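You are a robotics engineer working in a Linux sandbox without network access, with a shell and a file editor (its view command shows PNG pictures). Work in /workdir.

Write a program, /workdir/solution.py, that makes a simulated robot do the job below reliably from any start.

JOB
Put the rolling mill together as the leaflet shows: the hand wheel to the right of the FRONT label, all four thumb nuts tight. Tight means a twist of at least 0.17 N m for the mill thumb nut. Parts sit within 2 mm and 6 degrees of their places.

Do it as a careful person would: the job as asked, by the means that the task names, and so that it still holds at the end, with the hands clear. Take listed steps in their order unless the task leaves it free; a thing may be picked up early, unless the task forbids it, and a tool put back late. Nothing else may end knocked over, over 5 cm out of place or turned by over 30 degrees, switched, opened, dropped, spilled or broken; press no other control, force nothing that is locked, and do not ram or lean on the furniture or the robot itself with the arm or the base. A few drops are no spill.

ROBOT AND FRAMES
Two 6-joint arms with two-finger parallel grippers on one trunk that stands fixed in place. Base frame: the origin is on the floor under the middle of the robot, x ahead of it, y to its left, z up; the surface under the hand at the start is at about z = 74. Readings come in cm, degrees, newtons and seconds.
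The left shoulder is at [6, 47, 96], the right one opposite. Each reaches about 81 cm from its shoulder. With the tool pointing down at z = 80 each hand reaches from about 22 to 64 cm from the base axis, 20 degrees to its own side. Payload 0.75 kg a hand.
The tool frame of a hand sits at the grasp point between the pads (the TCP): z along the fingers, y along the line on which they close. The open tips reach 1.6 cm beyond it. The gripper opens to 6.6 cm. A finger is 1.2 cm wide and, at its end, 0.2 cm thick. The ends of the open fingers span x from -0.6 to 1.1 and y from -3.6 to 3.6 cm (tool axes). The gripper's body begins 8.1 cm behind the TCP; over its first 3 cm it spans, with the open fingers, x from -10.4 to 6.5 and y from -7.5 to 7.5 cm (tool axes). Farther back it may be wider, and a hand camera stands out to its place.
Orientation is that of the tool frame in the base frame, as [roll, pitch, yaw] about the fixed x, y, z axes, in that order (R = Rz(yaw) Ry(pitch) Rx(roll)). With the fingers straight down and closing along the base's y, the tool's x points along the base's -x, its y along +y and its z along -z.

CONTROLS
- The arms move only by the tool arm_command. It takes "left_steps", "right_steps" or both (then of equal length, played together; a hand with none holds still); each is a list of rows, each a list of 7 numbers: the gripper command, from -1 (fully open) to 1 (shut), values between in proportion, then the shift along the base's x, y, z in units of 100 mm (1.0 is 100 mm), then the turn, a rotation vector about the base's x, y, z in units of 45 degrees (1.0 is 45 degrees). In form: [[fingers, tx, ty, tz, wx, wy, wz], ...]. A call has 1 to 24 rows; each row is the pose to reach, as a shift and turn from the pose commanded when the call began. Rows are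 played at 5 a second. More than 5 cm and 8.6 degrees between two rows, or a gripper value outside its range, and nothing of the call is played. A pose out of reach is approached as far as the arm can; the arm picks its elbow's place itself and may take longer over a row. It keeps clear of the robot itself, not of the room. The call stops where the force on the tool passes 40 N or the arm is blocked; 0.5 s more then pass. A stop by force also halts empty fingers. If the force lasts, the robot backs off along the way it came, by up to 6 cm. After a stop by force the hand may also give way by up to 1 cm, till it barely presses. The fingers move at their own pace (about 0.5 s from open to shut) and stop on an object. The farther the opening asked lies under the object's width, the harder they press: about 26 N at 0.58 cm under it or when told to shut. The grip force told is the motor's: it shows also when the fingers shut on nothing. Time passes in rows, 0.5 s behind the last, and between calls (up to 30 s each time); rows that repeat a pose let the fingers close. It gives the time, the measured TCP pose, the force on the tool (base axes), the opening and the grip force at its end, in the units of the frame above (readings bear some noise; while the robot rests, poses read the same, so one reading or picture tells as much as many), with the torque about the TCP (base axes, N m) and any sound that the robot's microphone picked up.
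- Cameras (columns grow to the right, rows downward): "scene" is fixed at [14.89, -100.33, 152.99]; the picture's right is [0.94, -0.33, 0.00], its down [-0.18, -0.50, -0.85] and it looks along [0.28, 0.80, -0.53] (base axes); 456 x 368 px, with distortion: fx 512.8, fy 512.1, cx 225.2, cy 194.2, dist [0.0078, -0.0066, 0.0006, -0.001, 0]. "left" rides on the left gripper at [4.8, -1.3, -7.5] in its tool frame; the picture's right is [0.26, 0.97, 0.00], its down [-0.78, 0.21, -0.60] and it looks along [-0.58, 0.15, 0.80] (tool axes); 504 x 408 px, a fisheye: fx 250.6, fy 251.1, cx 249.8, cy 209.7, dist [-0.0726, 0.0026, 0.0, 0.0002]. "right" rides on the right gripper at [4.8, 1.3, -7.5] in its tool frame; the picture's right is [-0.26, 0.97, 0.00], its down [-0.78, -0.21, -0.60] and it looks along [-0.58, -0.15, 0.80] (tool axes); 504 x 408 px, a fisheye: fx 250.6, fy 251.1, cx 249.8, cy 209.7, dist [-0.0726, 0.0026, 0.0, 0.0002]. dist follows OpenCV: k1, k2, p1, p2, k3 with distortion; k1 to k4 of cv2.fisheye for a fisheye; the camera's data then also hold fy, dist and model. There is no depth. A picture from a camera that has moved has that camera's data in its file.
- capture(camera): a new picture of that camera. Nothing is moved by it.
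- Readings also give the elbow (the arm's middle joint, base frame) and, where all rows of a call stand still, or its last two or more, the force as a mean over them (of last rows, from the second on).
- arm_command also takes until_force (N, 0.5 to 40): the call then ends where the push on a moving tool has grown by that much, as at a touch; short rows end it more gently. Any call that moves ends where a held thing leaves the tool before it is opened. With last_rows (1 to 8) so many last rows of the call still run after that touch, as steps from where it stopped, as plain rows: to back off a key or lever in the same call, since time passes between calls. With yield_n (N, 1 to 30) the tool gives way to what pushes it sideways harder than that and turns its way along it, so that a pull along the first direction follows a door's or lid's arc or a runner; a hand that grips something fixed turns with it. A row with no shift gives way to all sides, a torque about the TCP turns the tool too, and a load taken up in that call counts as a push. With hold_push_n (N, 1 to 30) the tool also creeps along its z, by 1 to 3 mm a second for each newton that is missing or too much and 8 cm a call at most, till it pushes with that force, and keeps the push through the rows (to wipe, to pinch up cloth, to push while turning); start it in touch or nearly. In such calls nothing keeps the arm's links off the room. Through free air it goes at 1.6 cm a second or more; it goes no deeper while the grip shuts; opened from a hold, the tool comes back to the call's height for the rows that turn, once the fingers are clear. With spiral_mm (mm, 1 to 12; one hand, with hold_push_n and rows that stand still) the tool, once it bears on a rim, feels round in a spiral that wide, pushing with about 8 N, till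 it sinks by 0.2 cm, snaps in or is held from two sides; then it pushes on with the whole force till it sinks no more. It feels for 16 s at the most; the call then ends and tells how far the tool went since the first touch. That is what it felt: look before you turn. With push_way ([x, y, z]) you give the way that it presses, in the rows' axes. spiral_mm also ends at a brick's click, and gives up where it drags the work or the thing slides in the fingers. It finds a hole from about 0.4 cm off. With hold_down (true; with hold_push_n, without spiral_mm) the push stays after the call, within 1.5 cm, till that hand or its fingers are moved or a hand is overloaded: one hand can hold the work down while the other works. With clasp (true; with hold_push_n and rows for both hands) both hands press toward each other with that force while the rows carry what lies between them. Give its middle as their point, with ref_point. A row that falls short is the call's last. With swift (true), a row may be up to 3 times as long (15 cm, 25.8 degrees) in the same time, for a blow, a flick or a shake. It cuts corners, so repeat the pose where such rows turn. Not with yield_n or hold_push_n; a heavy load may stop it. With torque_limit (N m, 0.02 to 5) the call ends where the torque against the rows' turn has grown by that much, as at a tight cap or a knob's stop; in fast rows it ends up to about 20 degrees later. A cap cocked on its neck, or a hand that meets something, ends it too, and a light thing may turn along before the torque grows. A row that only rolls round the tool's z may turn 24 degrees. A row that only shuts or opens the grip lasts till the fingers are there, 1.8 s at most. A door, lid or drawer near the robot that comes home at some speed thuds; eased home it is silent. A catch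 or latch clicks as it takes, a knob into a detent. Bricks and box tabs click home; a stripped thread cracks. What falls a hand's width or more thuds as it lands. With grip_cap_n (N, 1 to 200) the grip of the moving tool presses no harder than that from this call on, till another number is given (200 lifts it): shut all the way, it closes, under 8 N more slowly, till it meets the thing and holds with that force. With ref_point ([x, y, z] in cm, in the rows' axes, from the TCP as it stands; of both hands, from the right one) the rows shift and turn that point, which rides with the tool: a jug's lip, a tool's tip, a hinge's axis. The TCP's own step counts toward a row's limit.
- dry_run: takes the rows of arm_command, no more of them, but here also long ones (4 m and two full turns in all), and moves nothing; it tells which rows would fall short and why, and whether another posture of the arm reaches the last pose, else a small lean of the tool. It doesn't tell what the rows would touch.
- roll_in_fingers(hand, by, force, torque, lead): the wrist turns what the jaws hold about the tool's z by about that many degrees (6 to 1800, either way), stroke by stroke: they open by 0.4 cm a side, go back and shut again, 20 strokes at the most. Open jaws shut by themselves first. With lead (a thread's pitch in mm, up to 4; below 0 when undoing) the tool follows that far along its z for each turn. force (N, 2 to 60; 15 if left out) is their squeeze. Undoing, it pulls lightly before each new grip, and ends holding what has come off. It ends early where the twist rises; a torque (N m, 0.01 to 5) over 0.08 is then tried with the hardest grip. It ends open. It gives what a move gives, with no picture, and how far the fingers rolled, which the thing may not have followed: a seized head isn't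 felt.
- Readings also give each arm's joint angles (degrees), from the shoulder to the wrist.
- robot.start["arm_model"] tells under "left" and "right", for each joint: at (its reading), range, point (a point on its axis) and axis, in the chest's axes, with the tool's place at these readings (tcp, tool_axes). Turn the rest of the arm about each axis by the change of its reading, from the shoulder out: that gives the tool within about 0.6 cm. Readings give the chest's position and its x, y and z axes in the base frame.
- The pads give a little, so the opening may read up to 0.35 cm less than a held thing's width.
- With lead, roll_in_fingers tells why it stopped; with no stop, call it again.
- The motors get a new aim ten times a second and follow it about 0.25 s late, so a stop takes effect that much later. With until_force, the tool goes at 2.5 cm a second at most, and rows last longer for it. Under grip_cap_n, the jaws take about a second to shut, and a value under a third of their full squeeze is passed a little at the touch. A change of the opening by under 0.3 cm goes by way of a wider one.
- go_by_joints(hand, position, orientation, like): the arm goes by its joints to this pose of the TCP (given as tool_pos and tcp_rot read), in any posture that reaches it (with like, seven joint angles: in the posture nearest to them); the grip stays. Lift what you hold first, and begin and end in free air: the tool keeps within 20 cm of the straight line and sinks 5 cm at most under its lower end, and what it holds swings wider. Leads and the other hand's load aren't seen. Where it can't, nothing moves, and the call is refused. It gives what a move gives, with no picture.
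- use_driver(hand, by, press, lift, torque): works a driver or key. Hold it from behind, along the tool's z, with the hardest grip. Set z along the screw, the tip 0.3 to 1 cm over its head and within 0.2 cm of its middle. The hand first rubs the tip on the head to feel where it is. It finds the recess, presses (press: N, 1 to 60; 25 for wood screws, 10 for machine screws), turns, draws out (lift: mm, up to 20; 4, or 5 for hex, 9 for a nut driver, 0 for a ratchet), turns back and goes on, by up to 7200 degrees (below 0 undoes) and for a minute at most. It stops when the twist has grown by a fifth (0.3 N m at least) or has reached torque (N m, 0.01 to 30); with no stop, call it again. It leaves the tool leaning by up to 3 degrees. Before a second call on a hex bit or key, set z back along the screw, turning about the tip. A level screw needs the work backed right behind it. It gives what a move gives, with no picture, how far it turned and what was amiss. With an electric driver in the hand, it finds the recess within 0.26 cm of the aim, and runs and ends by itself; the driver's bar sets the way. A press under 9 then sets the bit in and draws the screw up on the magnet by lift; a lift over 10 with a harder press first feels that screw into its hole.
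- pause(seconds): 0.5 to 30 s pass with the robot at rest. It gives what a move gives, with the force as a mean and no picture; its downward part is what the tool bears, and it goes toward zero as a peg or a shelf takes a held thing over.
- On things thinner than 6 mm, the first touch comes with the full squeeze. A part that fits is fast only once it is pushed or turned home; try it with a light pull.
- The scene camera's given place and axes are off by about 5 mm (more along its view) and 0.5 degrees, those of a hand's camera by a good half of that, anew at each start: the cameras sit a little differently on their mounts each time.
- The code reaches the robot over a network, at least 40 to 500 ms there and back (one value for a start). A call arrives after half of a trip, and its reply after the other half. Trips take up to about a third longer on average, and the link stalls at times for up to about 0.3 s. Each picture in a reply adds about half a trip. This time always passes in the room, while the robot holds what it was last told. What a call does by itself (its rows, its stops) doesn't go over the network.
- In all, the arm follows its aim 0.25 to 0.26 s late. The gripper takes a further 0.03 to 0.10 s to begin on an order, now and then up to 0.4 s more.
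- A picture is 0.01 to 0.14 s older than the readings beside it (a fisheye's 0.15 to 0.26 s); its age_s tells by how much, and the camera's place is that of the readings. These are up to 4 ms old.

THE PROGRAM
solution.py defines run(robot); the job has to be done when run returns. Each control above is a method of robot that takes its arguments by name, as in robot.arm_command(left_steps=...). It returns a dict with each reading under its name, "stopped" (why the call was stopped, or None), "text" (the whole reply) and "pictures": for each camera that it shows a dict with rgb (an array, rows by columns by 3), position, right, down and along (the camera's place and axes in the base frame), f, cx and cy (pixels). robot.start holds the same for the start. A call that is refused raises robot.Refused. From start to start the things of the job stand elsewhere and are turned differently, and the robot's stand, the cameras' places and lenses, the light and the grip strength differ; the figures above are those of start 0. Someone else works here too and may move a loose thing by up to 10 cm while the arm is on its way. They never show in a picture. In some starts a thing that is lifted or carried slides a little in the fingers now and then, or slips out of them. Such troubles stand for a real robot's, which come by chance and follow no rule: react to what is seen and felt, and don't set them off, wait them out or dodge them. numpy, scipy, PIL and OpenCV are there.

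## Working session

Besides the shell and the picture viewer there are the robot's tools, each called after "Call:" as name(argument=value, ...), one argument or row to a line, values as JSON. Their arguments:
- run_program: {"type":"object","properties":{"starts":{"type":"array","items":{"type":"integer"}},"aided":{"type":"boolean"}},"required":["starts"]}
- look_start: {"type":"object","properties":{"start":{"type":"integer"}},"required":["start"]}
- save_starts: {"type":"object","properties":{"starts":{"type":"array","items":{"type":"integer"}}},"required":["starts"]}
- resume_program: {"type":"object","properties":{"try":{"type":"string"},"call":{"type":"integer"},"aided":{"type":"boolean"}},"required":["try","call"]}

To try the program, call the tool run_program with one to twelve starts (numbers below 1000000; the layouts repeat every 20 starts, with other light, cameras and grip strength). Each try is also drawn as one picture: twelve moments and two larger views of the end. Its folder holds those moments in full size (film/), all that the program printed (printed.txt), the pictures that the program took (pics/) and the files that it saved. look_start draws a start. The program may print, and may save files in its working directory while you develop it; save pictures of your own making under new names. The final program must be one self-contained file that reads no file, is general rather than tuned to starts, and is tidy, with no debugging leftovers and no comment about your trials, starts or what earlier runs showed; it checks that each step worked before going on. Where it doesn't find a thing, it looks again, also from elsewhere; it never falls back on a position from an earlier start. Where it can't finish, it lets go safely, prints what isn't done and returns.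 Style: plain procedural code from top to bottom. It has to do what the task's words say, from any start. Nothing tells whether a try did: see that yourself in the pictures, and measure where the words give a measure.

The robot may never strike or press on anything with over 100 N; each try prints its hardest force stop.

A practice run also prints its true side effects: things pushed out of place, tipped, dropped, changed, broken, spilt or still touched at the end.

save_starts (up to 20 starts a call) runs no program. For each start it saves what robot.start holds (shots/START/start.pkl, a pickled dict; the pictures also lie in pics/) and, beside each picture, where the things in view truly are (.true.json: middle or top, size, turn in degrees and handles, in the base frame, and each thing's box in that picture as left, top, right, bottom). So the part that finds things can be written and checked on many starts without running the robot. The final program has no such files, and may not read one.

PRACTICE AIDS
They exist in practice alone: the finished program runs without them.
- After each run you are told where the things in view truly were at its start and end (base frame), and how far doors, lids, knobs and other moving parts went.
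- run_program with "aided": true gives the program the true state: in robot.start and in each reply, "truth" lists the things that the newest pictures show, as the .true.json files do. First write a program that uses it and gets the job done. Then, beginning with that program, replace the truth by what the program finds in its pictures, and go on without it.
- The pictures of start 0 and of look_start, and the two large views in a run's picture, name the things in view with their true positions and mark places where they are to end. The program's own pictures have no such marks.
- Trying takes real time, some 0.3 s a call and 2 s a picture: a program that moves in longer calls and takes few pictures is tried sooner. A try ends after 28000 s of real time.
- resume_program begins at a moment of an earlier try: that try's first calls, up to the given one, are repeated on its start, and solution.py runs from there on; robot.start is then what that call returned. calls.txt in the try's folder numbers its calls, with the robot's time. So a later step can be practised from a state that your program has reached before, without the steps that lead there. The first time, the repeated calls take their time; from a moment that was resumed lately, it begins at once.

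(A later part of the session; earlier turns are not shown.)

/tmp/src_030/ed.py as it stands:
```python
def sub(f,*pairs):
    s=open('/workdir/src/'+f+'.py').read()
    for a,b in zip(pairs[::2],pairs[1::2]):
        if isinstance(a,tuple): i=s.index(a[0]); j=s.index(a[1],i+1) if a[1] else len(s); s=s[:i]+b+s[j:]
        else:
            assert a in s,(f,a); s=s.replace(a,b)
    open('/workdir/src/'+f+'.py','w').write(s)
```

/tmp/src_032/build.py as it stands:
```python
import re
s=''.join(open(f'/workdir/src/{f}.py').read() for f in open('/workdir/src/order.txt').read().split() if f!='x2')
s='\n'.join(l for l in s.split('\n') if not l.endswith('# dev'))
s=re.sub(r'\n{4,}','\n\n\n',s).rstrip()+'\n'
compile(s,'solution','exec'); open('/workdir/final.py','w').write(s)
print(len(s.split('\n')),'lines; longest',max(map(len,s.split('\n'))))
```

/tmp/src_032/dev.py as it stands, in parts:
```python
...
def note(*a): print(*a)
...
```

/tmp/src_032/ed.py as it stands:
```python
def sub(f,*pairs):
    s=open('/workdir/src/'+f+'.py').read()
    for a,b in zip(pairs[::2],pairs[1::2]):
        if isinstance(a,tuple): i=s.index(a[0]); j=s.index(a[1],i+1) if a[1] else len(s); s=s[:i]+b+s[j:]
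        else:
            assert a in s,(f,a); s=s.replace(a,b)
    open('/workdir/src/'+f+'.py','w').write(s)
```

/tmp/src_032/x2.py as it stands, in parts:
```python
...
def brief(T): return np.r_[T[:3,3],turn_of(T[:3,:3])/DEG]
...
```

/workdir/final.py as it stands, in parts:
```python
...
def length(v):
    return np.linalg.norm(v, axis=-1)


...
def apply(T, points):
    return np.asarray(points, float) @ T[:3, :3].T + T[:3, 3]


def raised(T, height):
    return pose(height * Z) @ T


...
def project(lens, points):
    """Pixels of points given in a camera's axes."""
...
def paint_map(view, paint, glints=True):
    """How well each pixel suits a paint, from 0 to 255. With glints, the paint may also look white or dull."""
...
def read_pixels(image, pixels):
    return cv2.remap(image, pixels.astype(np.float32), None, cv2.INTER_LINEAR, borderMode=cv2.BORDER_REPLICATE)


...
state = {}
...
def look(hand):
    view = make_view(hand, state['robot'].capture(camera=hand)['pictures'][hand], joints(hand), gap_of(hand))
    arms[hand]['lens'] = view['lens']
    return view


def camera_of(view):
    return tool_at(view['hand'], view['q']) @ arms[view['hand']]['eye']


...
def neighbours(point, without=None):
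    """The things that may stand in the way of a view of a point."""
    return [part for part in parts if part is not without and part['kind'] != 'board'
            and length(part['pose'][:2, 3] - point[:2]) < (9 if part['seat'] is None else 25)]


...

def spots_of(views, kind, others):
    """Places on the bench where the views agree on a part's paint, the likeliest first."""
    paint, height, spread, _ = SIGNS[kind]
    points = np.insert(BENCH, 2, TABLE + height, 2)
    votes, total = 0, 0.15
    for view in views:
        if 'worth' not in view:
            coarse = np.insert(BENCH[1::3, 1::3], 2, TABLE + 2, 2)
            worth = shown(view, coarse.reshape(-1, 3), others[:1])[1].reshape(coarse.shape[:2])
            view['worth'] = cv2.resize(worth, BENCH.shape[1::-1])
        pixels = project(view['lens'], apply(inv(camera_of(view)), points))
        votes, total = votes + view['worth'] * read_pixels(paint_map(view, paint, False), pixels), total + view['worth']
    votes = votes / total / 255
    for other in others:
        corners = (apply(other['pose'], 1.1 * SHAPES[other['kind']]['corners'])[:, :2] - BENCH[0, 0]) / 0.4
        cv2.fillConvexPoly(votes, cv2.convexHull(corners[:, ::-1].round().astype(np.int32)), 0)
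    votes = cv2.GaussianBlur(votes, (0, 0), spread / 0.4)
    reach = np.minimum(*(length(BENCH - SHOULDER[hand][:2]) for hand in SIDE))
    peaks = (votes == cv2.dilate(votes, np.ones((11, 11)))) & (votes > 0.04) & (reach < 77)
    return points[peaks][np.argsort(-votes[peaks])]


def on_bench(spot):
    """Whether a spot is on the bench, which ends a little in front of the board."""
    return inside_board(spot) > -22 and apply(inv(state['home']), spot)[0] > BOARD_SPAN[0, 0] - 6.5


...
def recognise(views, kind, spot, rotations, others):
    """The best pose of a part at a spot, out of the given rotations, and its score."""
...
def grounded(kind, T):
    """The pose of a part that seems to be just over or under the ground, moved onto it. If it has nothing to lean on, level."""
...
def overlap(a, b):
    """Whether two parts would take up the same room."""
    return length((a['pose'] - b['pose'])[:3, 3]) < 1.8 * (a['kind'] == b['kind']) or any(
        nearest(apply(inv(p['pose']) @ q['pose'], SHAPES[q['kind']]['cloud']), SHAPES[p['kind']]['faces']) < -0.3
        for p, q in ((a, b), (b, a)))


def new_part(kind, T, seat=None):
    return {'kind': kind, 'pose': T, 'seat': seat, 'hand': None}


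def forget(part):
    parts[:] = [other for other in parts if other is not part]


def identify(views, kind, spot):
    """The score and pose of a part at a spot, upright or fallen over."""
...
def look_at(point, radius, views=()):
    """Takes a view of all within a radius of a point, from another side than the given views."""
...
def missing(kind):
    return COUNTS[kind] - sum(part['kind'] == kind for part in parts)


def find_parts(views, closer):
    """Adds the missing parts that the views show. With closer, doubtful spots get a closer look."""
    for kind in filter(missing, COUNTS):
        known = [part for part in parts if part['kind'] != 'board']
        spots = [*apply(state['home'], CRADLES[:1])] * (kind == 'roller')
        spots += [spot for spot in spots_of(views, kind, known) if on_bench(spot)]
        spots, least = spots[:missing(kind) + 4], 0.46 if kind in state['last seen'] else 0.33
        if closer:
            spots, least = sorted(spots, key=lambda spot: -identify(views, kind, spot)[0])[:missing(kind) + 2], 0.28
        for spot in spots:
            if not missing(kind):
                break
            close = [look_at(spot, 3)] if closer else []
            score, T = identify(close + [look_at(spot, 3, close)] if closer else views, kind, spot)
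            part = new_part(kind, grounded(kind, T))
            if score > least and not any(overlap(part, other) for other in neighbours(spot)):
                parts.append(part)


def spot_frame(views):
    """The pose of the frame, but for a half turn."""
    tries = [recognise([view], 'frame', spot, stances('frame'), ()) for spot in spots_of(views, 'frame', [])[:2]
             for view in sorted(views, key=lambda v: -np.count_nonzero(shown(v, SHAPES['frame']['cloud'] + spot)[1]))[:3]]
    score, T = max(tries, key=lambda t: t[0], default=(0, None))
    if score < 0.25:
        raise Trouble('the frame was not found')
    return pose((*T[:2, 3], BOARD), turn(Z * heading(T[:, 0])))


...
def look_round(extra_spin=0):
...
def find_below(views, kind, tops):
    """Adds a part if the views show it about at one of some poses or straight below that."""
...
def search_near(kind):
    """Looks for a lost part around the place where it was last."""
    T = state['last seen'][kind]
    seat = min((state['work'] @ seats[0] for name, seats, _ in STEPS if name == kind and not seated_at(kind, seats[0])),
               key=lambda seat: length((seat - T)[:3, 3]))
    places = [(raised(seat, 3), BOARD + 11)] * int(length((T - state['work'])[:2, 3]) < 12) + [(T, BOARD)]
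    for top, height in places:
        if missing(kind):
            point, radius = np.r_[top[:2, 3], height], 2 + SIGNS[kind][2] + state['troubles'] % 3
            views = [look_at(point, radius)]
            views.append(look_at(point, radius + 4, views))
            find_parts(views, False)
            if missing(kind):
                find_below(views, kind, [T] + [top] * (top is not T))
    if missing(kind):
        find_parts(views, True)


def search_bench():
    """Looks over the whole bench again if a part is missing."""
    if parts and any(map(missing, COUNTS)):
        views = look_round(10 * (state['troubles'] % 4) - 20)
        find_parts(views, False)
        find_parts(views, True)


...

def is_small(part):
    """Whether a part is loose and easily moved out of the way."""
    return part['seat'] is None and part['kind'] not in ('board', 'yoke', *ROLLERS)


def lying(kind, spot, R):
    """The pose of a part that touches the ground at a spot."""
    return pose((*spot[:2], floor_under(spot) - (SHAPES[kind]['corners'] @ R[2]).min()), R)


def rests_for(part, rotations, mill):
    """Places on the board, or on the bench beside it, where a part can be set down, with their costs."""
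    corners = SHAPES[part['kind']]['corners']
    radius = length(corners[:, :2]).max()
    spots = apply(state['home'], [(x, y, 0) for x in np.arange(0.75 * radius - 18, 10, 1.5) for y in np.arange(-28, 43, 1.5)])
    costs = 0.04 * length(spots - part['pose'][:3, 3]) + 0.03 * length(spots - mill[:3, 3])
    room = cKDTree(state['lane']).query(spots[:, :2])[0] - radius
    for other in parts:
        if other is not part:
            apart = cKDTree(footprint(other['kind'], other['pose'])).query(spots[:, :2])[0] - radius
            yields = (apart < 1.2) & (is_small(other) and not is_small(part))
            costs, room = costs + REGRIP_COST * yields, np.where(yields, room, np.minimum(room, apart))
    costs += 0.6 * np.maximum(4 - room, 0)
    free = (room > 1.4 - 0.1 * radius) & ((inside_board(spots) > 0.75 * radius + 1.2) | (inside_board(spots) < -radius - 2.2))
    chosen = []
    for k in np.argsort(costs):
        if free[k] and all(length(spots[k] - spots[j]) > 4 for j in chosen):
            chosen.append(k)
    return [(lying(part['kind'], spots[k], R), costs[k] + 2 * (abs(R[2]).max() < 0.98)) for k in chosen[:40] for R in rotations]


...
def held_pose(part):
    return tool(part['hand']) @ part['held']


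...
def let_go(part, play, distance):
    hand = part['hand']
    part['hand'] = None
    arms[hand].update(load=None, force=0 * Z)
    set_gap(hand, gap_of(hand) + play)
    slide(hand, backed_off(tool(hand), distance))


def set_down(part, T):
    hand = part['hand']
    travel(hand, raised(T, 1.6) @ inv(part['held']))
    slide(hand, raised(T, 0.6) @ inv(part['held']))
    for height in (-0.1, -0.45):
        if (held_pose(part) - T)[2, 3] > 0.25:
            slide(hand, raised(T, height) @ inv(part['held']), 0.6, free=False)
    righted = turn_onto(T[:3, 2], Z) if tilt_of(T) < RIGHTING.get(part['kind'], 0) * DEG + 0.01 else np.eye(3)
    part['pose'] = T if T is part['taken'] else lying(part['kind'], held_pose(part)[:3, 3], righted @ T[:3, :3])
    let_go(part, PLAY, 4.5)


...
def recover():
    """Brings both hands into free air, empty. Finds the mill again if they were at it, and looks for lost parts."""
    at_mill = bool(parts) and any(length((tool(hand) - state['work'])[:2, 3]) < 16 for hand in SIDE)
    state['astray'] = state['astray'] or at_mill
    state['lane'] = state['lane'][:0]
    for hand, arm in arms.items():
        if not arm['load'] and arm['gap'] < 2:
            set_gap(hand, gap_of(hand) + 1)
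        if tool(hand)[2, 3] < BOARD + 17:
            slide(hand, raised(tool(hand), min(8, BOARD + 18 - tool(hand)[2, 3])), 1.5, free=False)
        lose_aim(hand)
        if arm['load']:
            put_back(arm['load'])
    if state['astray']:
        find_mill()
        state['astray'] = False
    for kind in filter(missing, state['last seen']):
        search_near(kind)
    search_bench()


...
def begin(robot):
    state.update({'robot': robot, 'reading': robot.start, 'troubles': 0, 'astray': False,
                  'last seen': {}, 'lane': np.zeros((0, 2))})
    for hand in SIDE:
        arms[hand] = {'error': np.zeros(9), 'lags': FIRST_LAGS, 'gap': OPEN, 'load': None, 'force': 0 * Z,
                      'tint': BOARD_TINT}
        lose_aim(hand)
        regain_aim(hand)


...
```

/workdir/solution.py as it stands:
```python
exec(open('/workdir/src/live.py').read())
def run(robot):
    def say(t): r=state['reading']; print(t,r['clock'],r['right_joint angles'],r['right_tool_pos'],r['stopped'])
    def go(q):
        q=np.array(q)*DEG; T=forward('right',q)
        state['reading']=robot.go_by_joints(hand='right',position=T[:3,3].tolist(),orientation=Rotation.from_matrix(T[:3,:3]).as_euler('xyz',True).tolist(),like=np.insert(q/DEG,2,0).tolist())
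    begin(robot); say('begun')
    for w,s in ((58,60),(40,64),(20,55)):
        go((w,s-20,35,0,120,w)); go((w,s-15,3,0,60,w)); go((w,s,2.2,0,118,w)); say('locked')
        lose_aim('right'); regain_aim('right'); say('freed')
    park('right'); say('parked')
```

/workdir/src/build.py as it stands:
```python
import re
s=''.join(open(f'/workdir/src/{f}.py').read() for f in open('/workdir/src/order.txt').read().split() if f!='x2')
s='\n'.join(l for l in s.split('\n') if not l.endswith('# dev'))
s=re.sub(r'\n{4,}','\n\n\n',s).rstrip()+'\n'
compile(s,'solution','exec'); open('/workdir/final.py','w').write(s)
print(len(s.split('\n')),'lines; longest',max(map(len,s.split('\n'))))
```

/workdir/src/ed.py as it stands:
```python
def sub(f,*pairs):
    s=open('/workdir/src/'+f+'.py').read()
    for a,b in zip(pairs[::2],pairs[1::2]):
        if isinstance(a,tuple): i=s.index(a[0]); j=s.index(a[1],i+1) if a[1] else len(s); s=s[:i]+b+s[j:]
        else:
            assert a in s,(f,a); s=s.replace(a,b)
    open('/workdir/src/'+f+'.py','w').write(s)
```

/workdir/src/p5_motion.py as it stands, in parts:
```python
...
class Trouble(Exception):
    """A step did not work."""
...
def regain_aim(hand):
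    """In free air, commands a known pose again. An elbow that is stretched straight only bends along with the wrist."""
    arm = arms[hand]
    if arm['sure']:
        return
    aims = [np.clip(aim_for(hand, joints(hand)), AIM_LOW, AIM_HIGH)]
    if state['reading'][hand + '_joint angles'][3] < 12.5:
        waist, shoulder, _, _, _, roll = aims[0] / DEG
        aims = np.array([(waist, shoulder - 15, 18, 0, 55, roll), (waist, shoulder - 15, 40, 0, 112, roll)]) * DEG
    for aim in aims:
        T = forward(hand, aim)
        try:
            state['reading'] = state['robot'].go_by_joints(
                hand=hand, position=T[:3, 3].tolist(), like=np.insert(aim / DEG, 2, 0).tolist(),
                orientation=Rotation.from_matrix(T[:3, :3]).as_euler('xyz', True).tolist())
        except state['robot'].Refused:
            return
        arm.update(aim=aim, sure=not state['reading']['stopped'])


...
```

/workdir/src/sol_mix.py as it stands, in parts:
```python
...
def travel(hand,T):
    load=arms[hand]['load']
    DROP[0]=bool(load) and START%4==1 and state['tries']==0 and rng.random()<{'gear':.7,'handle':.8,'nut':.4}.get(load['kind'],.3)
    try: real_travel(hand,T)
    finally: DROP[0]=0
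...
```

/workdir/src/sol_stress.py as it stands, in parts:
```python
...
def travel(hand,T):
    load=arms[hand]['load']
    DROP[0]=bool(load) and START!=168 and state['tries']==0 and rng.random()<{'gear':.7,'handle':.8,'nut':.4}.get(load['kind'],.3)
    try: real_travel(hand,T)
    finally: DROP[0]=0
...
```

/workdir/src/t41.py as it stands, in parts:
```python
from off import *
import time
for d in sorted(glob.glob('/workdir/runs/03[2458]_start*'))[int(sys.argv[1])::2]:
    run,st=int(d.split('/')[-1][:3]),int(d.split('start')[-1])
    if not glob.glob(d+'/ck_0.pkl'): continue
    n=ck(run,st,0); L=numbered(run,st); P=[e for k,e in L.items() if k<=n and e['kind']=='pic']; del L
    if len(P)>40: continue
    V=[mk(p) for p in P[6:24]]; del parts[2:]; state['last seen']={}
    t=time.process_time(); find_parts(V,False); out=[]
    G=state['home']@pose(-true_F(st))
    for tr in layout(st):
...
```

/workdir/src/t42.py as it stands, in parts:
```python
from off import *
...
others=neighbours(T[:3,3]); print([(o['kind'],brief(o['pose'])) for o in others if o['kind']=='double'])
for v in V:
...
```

```bash
cd /workdir/src; cat > e1.py <<'E'
from ed import sub
sub('p5_motion', "[3] < 12.5:", "[3] < 15:")
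sub('p8_find', '''        votes, total = votes + view['worth'] * read_pixels(paint_map(view, paint, False), pixels), total + view['worth']
''', '''        worth = view['worth'] * read_pixels(uncovered(view, others[1:]), pixels)
        votes, total = votes + worth * read_pixels(paint_map(view, paint, False), pixels), total + worth
''',
'def spots_of(', '''def uncovered(view, things):
    """A mask of the pixels that show none of some things."""
    mask = np.ones(view['clear'].shape, np.uint8)
    for thing in things:
        pixels = project(view['lens'], apply(inv(camera_of(view)) @ thing['pose'], 1.15 * SHAPES[thing['kind']]['corners']))
        cv2.fillConvexPoly(mask, cv2.convexHull(pixels.round().astype(np.int32)), 0)
    return mask


def spots_of(''',
('def find_parts(', 'def spot_frame'), '''def has_room(part, score, views):
    """Whether a part that was just seen keeps clear of the known ones. Small ones in its way are looked at anew."""
    for other in neighbours(part['pose'][:3, 3]):
        if is_small(other) and overlap(part, other):
            other_score, T = recognise(views, other['kind'], other['pose'][:3, 3], [other['pose'][:3, :3]], parts[:1])
            if other_score < 0.45 * score:
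                state['last seen'][other['kind']] = other['pose']
                forget(other)
            elif other_score > 0.4:
                other['pose'] = T
    return not any(overlap(part, other) for other in neighbours(part['pose'][:3, 3]))


def find_parts(views, closer):
    """Adds the missing parts that the views show. With closer, the likeliest spots get a closer look."""
    for kind in filter(missing, COUNTS):
        known = [part for part in parts if part['kind'] != 'board']
        spots = [*apply(state['home'], CRADLES[:1])] * (kind == 'roller')
        spots = (spots + [spot for spot in spots_of(views, kind, known) if on_bench(spot)])[:missing(kind) + 4]
        if closer:
            spots = sorted(spots, key=lambda spot: -identify(views, kind, spot)[0])[:missing(kind) + 2]
        for spot in spots:
            if not missing(kind):
                break
            near = views
            if closer:
                near = [look_at(spot, 3)]
                near.append(look_at(spot, 3, near))
            score, T = identify(near, kind, spot)
            note('find', kind, closer, round(score, 2), brief(T))  # dev
            part = new_part(kind, grounded(kind, T))
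            if score > 0.33 - 0.01 * state['tries'] and has_room(part, score, near):
                parts.append(part)


''',
('''    places = [(raised(seat, 3)''', 'def search_bench'), '''    places = [(raised(seat, 3), BOARD + 11)] * int(length((T - state['work'])[:2, 3]) < 12) + [(T, BOARD)]
    for top, height in places:
        if missing(kind):
            point, radius = np.r_[top[:2, 3], height], 2 + SIGNS[kind][2] + state['troubles'] % 3
            views = [look_at(point, radius)]
            views.append(look_at(point, radius + 4, views))
            if top is T:
                find_parts(views, True)
            if missing(kind):
                find_below(views, kind, [T] + [top] * (top is not T))


''',
'''        views = look_round(10 * (state['troubles'] % 4) - 20)
        find_parts(views, False)
        find_parts(views, True)
''', '''        find_parts(look_round(10 * (state['troubles'] % 4) - 20), True)
''',
'def forget(', '''def is_small(part):
    """Whether a part is loose and easily moved out of the way."""
    return part['seat'] is None and part['kind'] not in ('board', 'yoke', *ROLLERS)


def forget(''')
sub('p9_plan', ('def is_small(', 'def lying('), '', "cKDTree(state['lane']).query", "cKDTree(np.vstack([state['lane'], *state['barred']])).query")
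sub('pa_steps', '''    hand = part['hand']
    travel(hand, raised(T, 1.6) @ inv(part['held']))
''', '''    """Sets a held part down at T. If something is in the way there, that spot stays barred."""
    hand = part['hand']
    state['barred'].append(T[:2, 3])
    travel(hand, raised(T, 1.6) @ inv(part['held']))
''', '''    for height in (-0.1, -0.45):
''', '''    if (held_pose(part) - T)[2, 3] > 1.6 and T is not part['taken']:
        raise Trouble(f'the {part["kind"]} cannot be set down there')
    state['barred'].pop()
    for height in (-0.1, -0.45):
''')
sub('pb_run', "'lane': np.zeros((0, 2))}", "'lane': np.zeros((0, 2)), 'barred': []}", "filter(missing, state['last seen'])", "filter(missing, list(state['last seen']))")
E
python3 e1.py; sed -i "s/state\['last seen'\]={}/state['last seen']={}; state['tries']=0/" t41.py; sed -i 's/03\[2458\]/03[24589]/' t41.py; python3 t42.py | tail -8; export OMP_NUM_THREADS=1 OPENBLAS_NUM_THREADS=1; (python3 t41.py 0 2>&1 | grep -E "pics|Error" > /tmp/a0 &  python3 t41.py 1 2>&1 | grep -E "pics|Error" > /tmp/a1; wait); cat /tmp/a0 /tmp/a1 | grep -v '16 [0-9]*s \[\]'; cat /tmp/a0 /tmp/a1 | wc -l
```

```text
[[37.6 -5.2 75.6]
 [44.8 16.8 75.6]
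 [34.  35.2 75.6]
 [34.4 47.6 75.6]
 [35.6 42.8 75.6]
 [34.8 24.4 75.6]
 [33.2 27.6 75.6]
 [34.4 54.8 75.6]]
32 142 pics 27 found 15 12s ['MISS gear']
34 158 pics 27 found 15 16s ['MISS bronze']
34 177 pics 25 found 16 9s ['MISS wheel']
35 166 pics 35 found 13 11s ['MISS gear', 'MISS gear', 'MISS nut']
39 204 pics 33 found 14 11s ['MISS wheel', 'MISS gear', 'MISS gear']
39 208 pics 27 found 15 11s ['MISS gear']
39 210 pics 31 found 15 12s ['MISS double']
32 151 pics 27 found 15 9s ['MISS gear']
32 154 pics 27 found 15 10s ['MISS gear']
34 176 pics 27 found 15 12s ['MISS gear']
35 168 pics 27 found 15 9s ['MISS double']
39 209 pics 27 found 15 12s ['MISS gear']
39 211 pics 27 found 15 12s ['MISS gear']
32
```

```bash
cd /workdir; grep -h "find .* True" runs/03[24589]_*/out.txt | awk '{print $4, $6}' | sort | awk '{a[$1]=a[$1] " " substr($2,2,3)} END{for(k in a) print k, substr(a[k],1,200)}'; cd src; python3 build.py; sed -i 's/START%4==1/START%2==1/' sol_mix.py; cp sol_mix.py ../solution.py
```

```text
yoke  .12 .16 .24 .3 .31
cap  .45 .47 .52 .53 .58 .6 .6 .6 .6 .61 .61 .61 .61 .62 .62 .62 .62 .63 .63 .63 .64 .64
wheel  .49
nut  .01 .02 .03 .03 .03 .04 .05 .06 .06 .08 .11 .28 .29 .29 .29 .3 .3 .31
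bronze  .66
gear  .05 .05 .08 .1 .1 .19 .21 .22 .28 .3 .32 .4 .42 .42 .45 .47 .51 .56 .61
double  .16 .26 .36 .47
handle  .02 .2 .24 .3
2120 lines; longest 135
```

Call:
run_program(
  starts=[209,213,214,215,216,218],
)

```text
start 209: the program ran to its end; ended at 2475 s after 1450 calls; force stops 4, the hardest at 40 N; side effects: mill gear was dropped, not set down; mill low was dropped, not set down; mill yoke was dropped, not set down; mill handle was dropped, not set down; mill low was dropped, not set down; mill gear was dropped, not set down; picture: runs/042_start209/film.png
truly, at the start (base frame, cm): bronze bearing block middle [64.1, 11.7, 75.6], turned -34.0 degrees; bronze bearing block middle [55.8, 34.3, 75.2], turned -74.0 degrees; hand wheel roller middle [55.4, 23.1, 77.9], turned -90.0 degrees; double bearing block middle [68.8, 20.4, 75.9], turned 96.0 degrees; double bearing block middle [41.2, 10.4, 76.3], turned 174.0 degrees; plain roller middle [62.7, 24.0, 77.9], turned -90.0 degrees; blue bearing cap middle [57.4, 41.4, 75.2], turned 176.0 degrees; blue bearing cap middle [37.9, 40.7, 75.2], turned 134.0 degrees; mill yoke middle [59.5, -17.0, 77.1], turned -90.0 degrees; adjusting gear middle [54.2, -32.0, 75.0], turned -108.0 degrees; adjusting gear middle [48.1, -18.5, 75.8], turned 10.0 degrees; gap handle middle [35.2, -21.6, 77.2], turned 56.0 degrees; mill thumb nut middle [41.3, 15.5, 75.5], turned 165.0 degrees; mill thumb nut middle [40.0, 3.2, 75.5], turned -90.0 degrees; mill thumb nut middle [40.0, -2.6, 75.5], turned -90.0 degrees; mill thumb nut middle [41.7, -8.6, 75.5], turned 159.0 degrees
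truly, at the end (base frame, cm): hand wheel roller middle [52.3, 1.9, 79.7], turned -99.0 degrees; double bearing block middle [51.8, -1.3, 81.3], turned -99.0 degrees; plain roller middle [52.4, 2.8, 82.8], turned -99.0 degrees; blue bearing cap middle [51.8, -1.3, 84.1], turned 81.0 degrees; mill yoke middle [52.5, 2.9, 86.7], turned -99.0 degrees; adjusting gear middle [53.2, 7.0, 87.4], turned 26.0 degrees; adjusting gear middle [51.8, -1.2, 87.4], turned -44.0 degrees; gap handle middle [52.5, 2.9, 88.8], turned 80.0 degrees; mill thumb nut middle [57.4, 6.3, 86.9], turned 24.0 degrees; mill thumb nut middle [47.6, -0.7, 86.9], turned -112.0 degrees; mill thumb nut middle [48.9, 7.6, 86.9], turned -161.0 degrees; mill thumb nut middle [56.1, -2.0, 86.9], turned 116.0 degrees
Trying again, because the nut slipped from the fingers.
Trying again, because the bronze slipped from the fingers.
Trying again, because the bronze slipped from the fingers.
Trying again, because the double slipped from the fingers.
Trying again, because the yoke slipped from the fingers.
Trying again, because the arm was stopped on its way.
Trying again, because the arm was stopped on its way.
Trying again, because the nut slipped from the fingers.
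Trying again, because the gear slipped from the fingers.
Trying again, because the gear slipped from the fingers.
Trying again, because the handle slipped from the fingers.
Trying again, because a handle was not found.
Trying again, because the handle was missed.
Trying again, because a handle was not found.
The mill is assembled.

start 213: the program ran to its end; ended at 2754 s after 1388 calls; force stops 0; side effects: none; picture: runs/042_start213/film.png
truly, at the start (base frame, cm): bronze bearing block middle [44.7, 36.7, 74.8], turned -65.0 degrees; bronze bearing block middle [35.7, 32.5, 75.6], turned 33.0 degrees; hand wheel roller middle [55.4, 23.1, 77.9], turned -90.0 degrees; double bearing block middle [33.1, 4.0, 75.9], turned -32.0 degrees; double bearing block middle [55.2, 34.3, 76.0], turned 47.0 degrees; plain roller middle [62.7, 24.0, 77.9], turned -90.0 degrees; blue bearing cap middle [37.2, 14.1, 76.0], turned -102.0 degrees; blue bearing cap middle [44.6, -5.1, 76.0], turned -151.0 degrees; mill yoke middle [62.0, -13.4, 77.1], turned -37.0 degrees; adjusting gear middle [43.0, -28.5, 75.5], turned 91.0 degrees; adjusting gear middle [51.2, -28.9, 75.5], turned -125.0 degrees; gap handle middle [33.1, -18.3, 76.8], turned 179.0 degrees; mill thumb nut middle [40.0, 9.0, 75.5], turned -90.0 degrees; mill thumb nut middle [42.0, 4.7, 75.5], turned 30.0 degrees; mill thumb nut middle [40.0, -2.6, 75.5], turned -90.0 degrees; mill thumb nut middle [40.0, -8.4, 75.5], turned -90.0 degrees
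truly, at the end (base frame, cm): hand wheel roller middle [51.8, 1.9, 79.7], turned -100.0 degrees; double bearing block middle [51.3, -1.3, 81.3], turned 81.0 degrees; plain roller middle [52.0, 2.8, 82.8], turned -99.0 degrees; blue bearing cap middle [51.3, -1.3, 84.1], turned -99.0 degrees; mill yoke middle [52.1, 2.7, 86.7], turned -99.0 degrees; adjusting gear middle [51.4, -1.4, 87.4], turned 47.0 degrees; adjusting gear middle [52.7, 6.9, 87.4], turned 3.0 degrees; gap handle middle [52.0, 2.8, 88.8], turned 81.0 degrees; mill thumb nut middle [48.4, 7.7, 86.9], turned -116.0 degrees; mill thumb nut middle [56.9, 6.3, 86.9], turned -47.0 degrees; mill thumb nut middle [55.6, -2.0, 86.9], turned 87.0 degrees; mill thumb nut middle [47.1, -0.6, 86.9], turned -130.0 degrees
Trying again, because the nut slipped from the fingers.
Trying again, because the wheel slipped from the fingers.
Trying again, because the double slipped from the fingers.
Trying again, because the yoke slipped from the fingers.
Trying again, because the yoke was missed.
Trying again, because the yoke was missed.
Trying again, because the yoke was missed.
Trying again, because the nut slipped from the fingers.
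Trying again, because the gear slipped from the fingers.
Trying again, because the handle slipped from the fingers.
Trying again, because the gear does not sit right.
The mill is assembled.

start 214: the program ran to its end; ended at 1961 s after 1071 calls; force stops 0; side effects: none; picture: runs/042_start214/film.png
truly, at the start (base frame, cm): bronze bearing block middle [35.7, 25.8, 75.6], turned 106.0 degrees; bronze bearing block middle [67.8, 10.0, 75.3], turned -8.0 degrees; hand wheel roller middle [55.4, 23.1, 77.9], turned -90.0 degrees; double bearing block middle [55.3, 34.8, 75.9], turned -72.0 degrees; double bearing block middle [48.0, -10.7, 76.3], turned -124.0 degrees; plain roller middle [62.7, 24.0, 77.9], turned -90.0 degrees; blue bearing cap middle [37.7, 19.2, 76.0], turned -108.0 degrees; blue bearing cap middle [34.5, 38.4, 75.2], turned -94.0 degrees; mill yoke middle [59.5, -17.0, 77.1], turned -90.0 degrees; adjusting gear middle [48.6, -19.2, 75.8], turned 48.0 degrees; adjusting gear middle [34.6, -26.9, 75.7], turned 13.0 degrees; gap handle middle [54.6, -30.2, 76.4], turned 152.0 degrees; mill thumb nut middle [41.7, 9.1, 75.5], turned 133.0 degrees; mill thumb nut middle [40.0, 3.2, 75.5], turned -90.0 degrees; mill thumb nut middle [40.0, -2.6, 75.5], turned -90.0 degrees; mill thumb nut middle [40.6, -7.3, 75.5], turned -7.0 degrees
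truly, at the end (base frame, cm): hand wheel roller middle [52.7, 2.0, 79.7], turned -95.0 degrees; double bearing block middle [52.5, -1.2, 81.3], turned -95.0 degrees; plain roller middle [52.9, 3.0, 82.8], turned -95.0 degrees; blue bearing cap middle [52.5, -1.2, 84.1], turned -94.0 degrees; mill yoke middle [52.9, 3.0, 86.7], turned -94.0 degrees; adjusting gear middle [52.6, -1.1, 87.4], turned 7.0 degrees; adjusting gear middle [53.2, 7.2, 87.4], turned 29.0 degrees; gap handle middle [52.9, 3.1, 88.8], turned -94.0 degrees; mill thumb nut middle [48.9, 7.5, 86.9], turned 175.0 degrees; mill thumb nut middle [57.5, 6.8, 86.9], turned -89.0 degrees; mill thumb nut middle [56.8, -1.5, 86.9], turned -165.0 degrees; mill thumb nut middle [48.2, -0.9, 86.9], turned -21.0 degrees
Trying again, because the double is not where it was.
Trying again, because the nut slipped from the fingers.
Trying again, because the nut slipped from the fingers.
The mill is assembled.

start 215: the program ran to its end; ended at 2192 s after 1256 calls; force stops 0; side effects: mill frame was pushed out of place; picture: runs/042_start215/film.png
truly, at the start (base frame, cm): bronze bearing block middle [41.4, 34.5, 75.3], turned -22.0 degrees; bronze bearing block middle [71.4, 25.2, 74.8], turned 160.0 degrees; hand wheel roller middle [55.4, 23.1, 77.9], turned -90.0 degrees; double bearing block middle [32.0, 28.2, 75.5], turned 27.0 degrees; double bearing block middle [47.5, 17.3, 76.3], turned 24.0 degrees; plain roller middle [62.7, 24.0, 77.9], turned -90.0 degrees; blue bearing cap middle [44.3, 10.2, 76.0], turned 157.0 degrees; blue bearing cap middle [68.6, 14.4, 75.6], turned -81.0 degrees; mill yoke middle [60.0, -24.3, 76.7], turned 70.0 degrees; adjusting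 gear middle [48.7, -9.4, 75.8], turned -23.0 degrees; adjusting gear middle [47.7, -23.1, 75.8], turned -144.0 degrees; gap handle middle [40.0, -19.0, 77.2], turned -90.0 degrees; mill thumb nut middle [40.0, 9.0, 75.5], turned -90.0 degrees; mill thumb nut middle [40.0, 3.2, 75.5], turned -90.0 degrees; mill thumb nut middle [40.0, -2.6, 75.5], turned -90.0 degrees; mill thumb nut middle [40.0, -8.4, 75.5], turned -90.0 degrees
truly, at the end (base frame, cm): bronze bearing block middle [39.9, 14.1, 79.0], turned 92.0 degrees; hand wheel roller middle [40.1, 9.0, 79.7], turned -88.0 degrees; double bearing block middle [40.2, 5.7, 81.3], turned 92.0 degrees; double bearing block middle [39.9, 14.1, 81.3], turned 92.0 degrees; plain roller middle [40.0, 9.8, 82.8], turned -88.0 degrees; blue bearing cap middle [40.1, 5.7, 84.1], turned 91.0 degrees; blue bearing cap middle [39.9, 14.1, 84.1], turned -89.0 degrees; mill yoke middle [40.0, 9.8, 86.7], turned 92.0 degrees; adjusting gear middle [40.1, 5.6, 87.4], turned -53.0 degrees; adjusting gear middle [39.8, 14.1, 87.4], turned 171.0 degrees; gap handle middle [47.2, -10.6, 76.3], turned -63.0 degrees; mill thumb nut middle [35.6, 13.9, 86.9], turned -110.0 degrees; mill thumb nut middle [44.2, 14.2, 86.9], turned 144.0 degrees; mill thumb nut middle [44.5, 5.8, 86.9], turned -134.0 degrees; mill thumb nut middle [35.9, 5.6, 86.9], turned -115.0 degrees; mill frame middle [40.0, 9.9, 81.1], turned -88.0 degrees
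Trying again, because the nut slipped from the fingers.
Trying again, because the bronze slipped from the fingers.
Trying again, because the wheel slipped from the fingers.
Trying again, because the cap slipped from the fingers.
Trying again, because the nut slipped from the fingers.
Trying again, because the gear slipped from the fingers.
Trying again, because the handle slipped from the fingers.
Trying again, because the handle sits badly in the fingers.
Trying again, because the handle sits badly in the fingers.
Trying again, because the handle sits badly in the fingers.
Trying again, because the handle sits badly in the fingers.
Trying again, because the handle sits badly in the fingers.
Trying again, because the handle sits badly in the fingers.
Trying again, because the handle sits badly in the fingers.
Trying again, because the handle sits badly in the fingers.
Not done: mounting the handle, putting the mill back.
Trying again, because the handle slipped from the fingers.

start 216: the program ran to its end; ended at 1740 s after 1048 calls; force stops 0; side effects: none; picture: runs/042_start216/film.png
truly, at the start (base frame, cm): bronze bearing block middle [65.1, 14.5, 75.6], turned -32.0 degrees; bronze bearing block middle [35.1, 6.2, 75.6], turned 57.0 degrees; hand wheel roller middle [55.4, 23.1, 77.9], turned -90.0 degrees; double bearing block middle [31.9, 12.9, 75.5], turned -81.0 degrees; double bearing block middle [34.3, 24.0, 76.0], turned 49.0 degrees; plain roller middle [62.7, 24.0, 77.9], turned -90.0 degrees; blue bearing cap middle [52.0, 34.5, 75.5], turned 88.0 degrees; blue bearing cap middle [45.7, 19.3, 76.0], turned 139.0 degrees; mill yoke middle [65.5, -17.3, 76.6], turned -75.0 degrees; adjusting gear middle [33.9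, -11.0, 75.6], turned -166.0 degrees; adjusting gear middle [45.0, -19.7, 75.8], turned -50.0 degrees; gap handle middle [53.2, -30.0, 76.4], turned 129.0 degrees; mill thumb nut middle [41.9, 9.0, 75.5], turned 154.0 degrees; mill thumb nut middle [40.0, 3.2, 75.5], turned -90.0 degrees; mill thumb nut middle [41.6, -2.0, 75.5], turned -38.0 degrees; mill thumb nut middle [40.0, -8.4, 75.5], turned -90.0 degrees
truly, at the end (base frame, cm): hand wheel roller middle [52.6, 2.0, 79.7], turned -96.0 degrees; double bearing block middle [52.2, -1.2, 81.3], turned 84.0 degrees; plain roller middle [52.6, 2.9, 82.8], turned -96.0 degrees; blue bearing cap middle [52.2, -1.2, 84.1], turned 84.0 degrees; mill yoke middle [52.6, 3.0, 86.7], turned -96.0 degrees; adjusting gear middle [52.2, -1.2, 87.4], turned -129.0 degrees; adjusting gear middle [53.0, 7.2, 87.4], turned -17.0 degrees; gap handle middle [52.6, 3.0, 88.8], turned 84.0 degrees; mill thumb nut middle [48.9, 7.5, 86.9], turned 116.0 degrees; mill thumb nut middle [56.5, -1.7, 86.9], turned -154.0 degrees; mill thumb nut middle [48.0, -0.8, 86.9], turned -42.0 degrees; mill thumb nut middle [57.4, 6.6, 86.9], turned -107.0 degrees
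Trying again, because the nut was missed.
The mill is assembled.

start 218: the program ran to its end; ended at 1633 s after 980 calls; force stops 0; side effects: none; picture: runs/042_start218/film.png
truly, at the start (base frame, cm): bronze bearing block middle [31.4, 39.9, 74.8], turned 124.0 degrees; bronze bearing block middle [28.0, -2.4, 74.8], turned 28.0 degrees; hand wheel roller middle [50.4, 23.1, 77.9], turned -90.0 degrees; double bearing block middle [37.1, 29.2, 76.3], turned 134.0 degrees; double bearing block middle [45.5, 36.1, 75.2], turned 64.0 degrees; plain roller middle [57.7, 24.0, 77.9], turned -90.0 degrees; blue bearing cap middle [28.4, 20.9, 75.7], turned -62.0 degrees; blue bearing cap middle [38.7, 12.1, 76.0], turned 132.0 degrees; mill yoke middle [59.5, -11.6, 76.1], turned -90.0 degrees; adjusting gear middle [40.8, -32.1, 75.0], turned 40.0 degrees; adjusting gear middle [51.4, -26.9, 75.8], turned -103.0 degrees; gap handle middle [27.9, -20.4, 76.4], turned 108.0 degrees; mill thumb nut middle [33.8, 13.1, 75.5], turned -176.0 degrees; mill thumb nut middle [35.0, 3.2, 75.5], turned -90.0 degrees; mill thumb nut middle [34.2, -4.2, 75.5], turned -129.0 degrees; mill thumb nut middle [35.0, -8.4, 75.5], turned -90.0 degrees
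truly, at the end (base frame, cm): hand wheel roller middle [47.4, 2.6, 79.7], turned -96.0 degrees; plain roller middle [47.5, 3.6, 82.8], turned -96.0 degrees; mill yoke middle [47.6, 3.6, 86.7], turned 84.0 degrees; adjusting gear middle [48.0, 7.8, 87.4], turned -18.0 degrees; adjusting gear middle [47.1, -0.5, 87.4], turned -153.0 degrees; gap handle middle [47.5, 3.7, 88.8], turned 84.0 degrees; mill thumb nut middle [52.2, 7.3, 86.9], turned 95.0 degrees; mill thumb nut middle [43.6, 8.2, 86.9], turned -93.0 degrees; mill thumb nut middle [51.3, -1.1, 86.9], turned 17.0 degrees; mill thumb nut middle [42.8, -0.2, 86.9], turned -129.0 degrees; purple cloth middle [67.7, -42.4, 74.0], its own corners [[54.9, -29.3, 74.1], [54.4, -54.2, 74.1], [79.7, -54.9, 74.1], [80.1, -30.0, 74.2]], 100% lying open
Trying again, because the nut is not where it was.
The mill is assembled.
```

```bash
cd /workdir/src; ls; grep -n "sits badly" *.py; grep -n "0.33" p*.py
```

```text
__pycache__
build.py
cal14.pkl
cam.py
col.pkl
dev.py
e1.py
ed.py
ex.py
eyes.pkl
fcal.py
kin.py
live.py
m2.pkl
mkres.py
mv.py
off.py
order.txt
p1_geometry.py
p2_shapes.py
p2b_dev.py
p2c_parts.py
p3_fit.py
p3a_dev.py
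p3a_view.py
p4_eye.py
p5_motion.py
p6_room.py
p7_sight.py
p8_find.py
p9_plan.py
pa_steps.py
pb_run.py
r1.pkl
r2.pkl
show.py
sol_full.py
sol_mix.py
sol_stress.py
sol_stress2.py
t1.py
t10.py
t11.py
t12.py
t13.py
t14.py
t15.py
t16.py
t17.py
t18.py
t19.py
t2.py
t20.py
t21.py
t22.py
t23.py
t24.py
t25.py
t26.py
t3.py
t30.py
t31.py
t32.py
t33.py
t34.py
t35.py
t36.py
t37.py
t38.py
t39.py
t4.py
t40.py
t41.py
t42.py
t5.py
t6.py
t7.py
t8.py
t9.py
tr.py
truth.py
vw.py
x1.py
x2.py
pa_steps.py:75:        raise Trouble(f'the {part["kind"]} sits badly in the fingers')
p8_find.py:214:            if score > 0.33 - 0.01 * state['tries'] and has_room(part, score, near):
pa_steps.py:240:            if lower(part, seat, height - more) < 0.33 + more:
```

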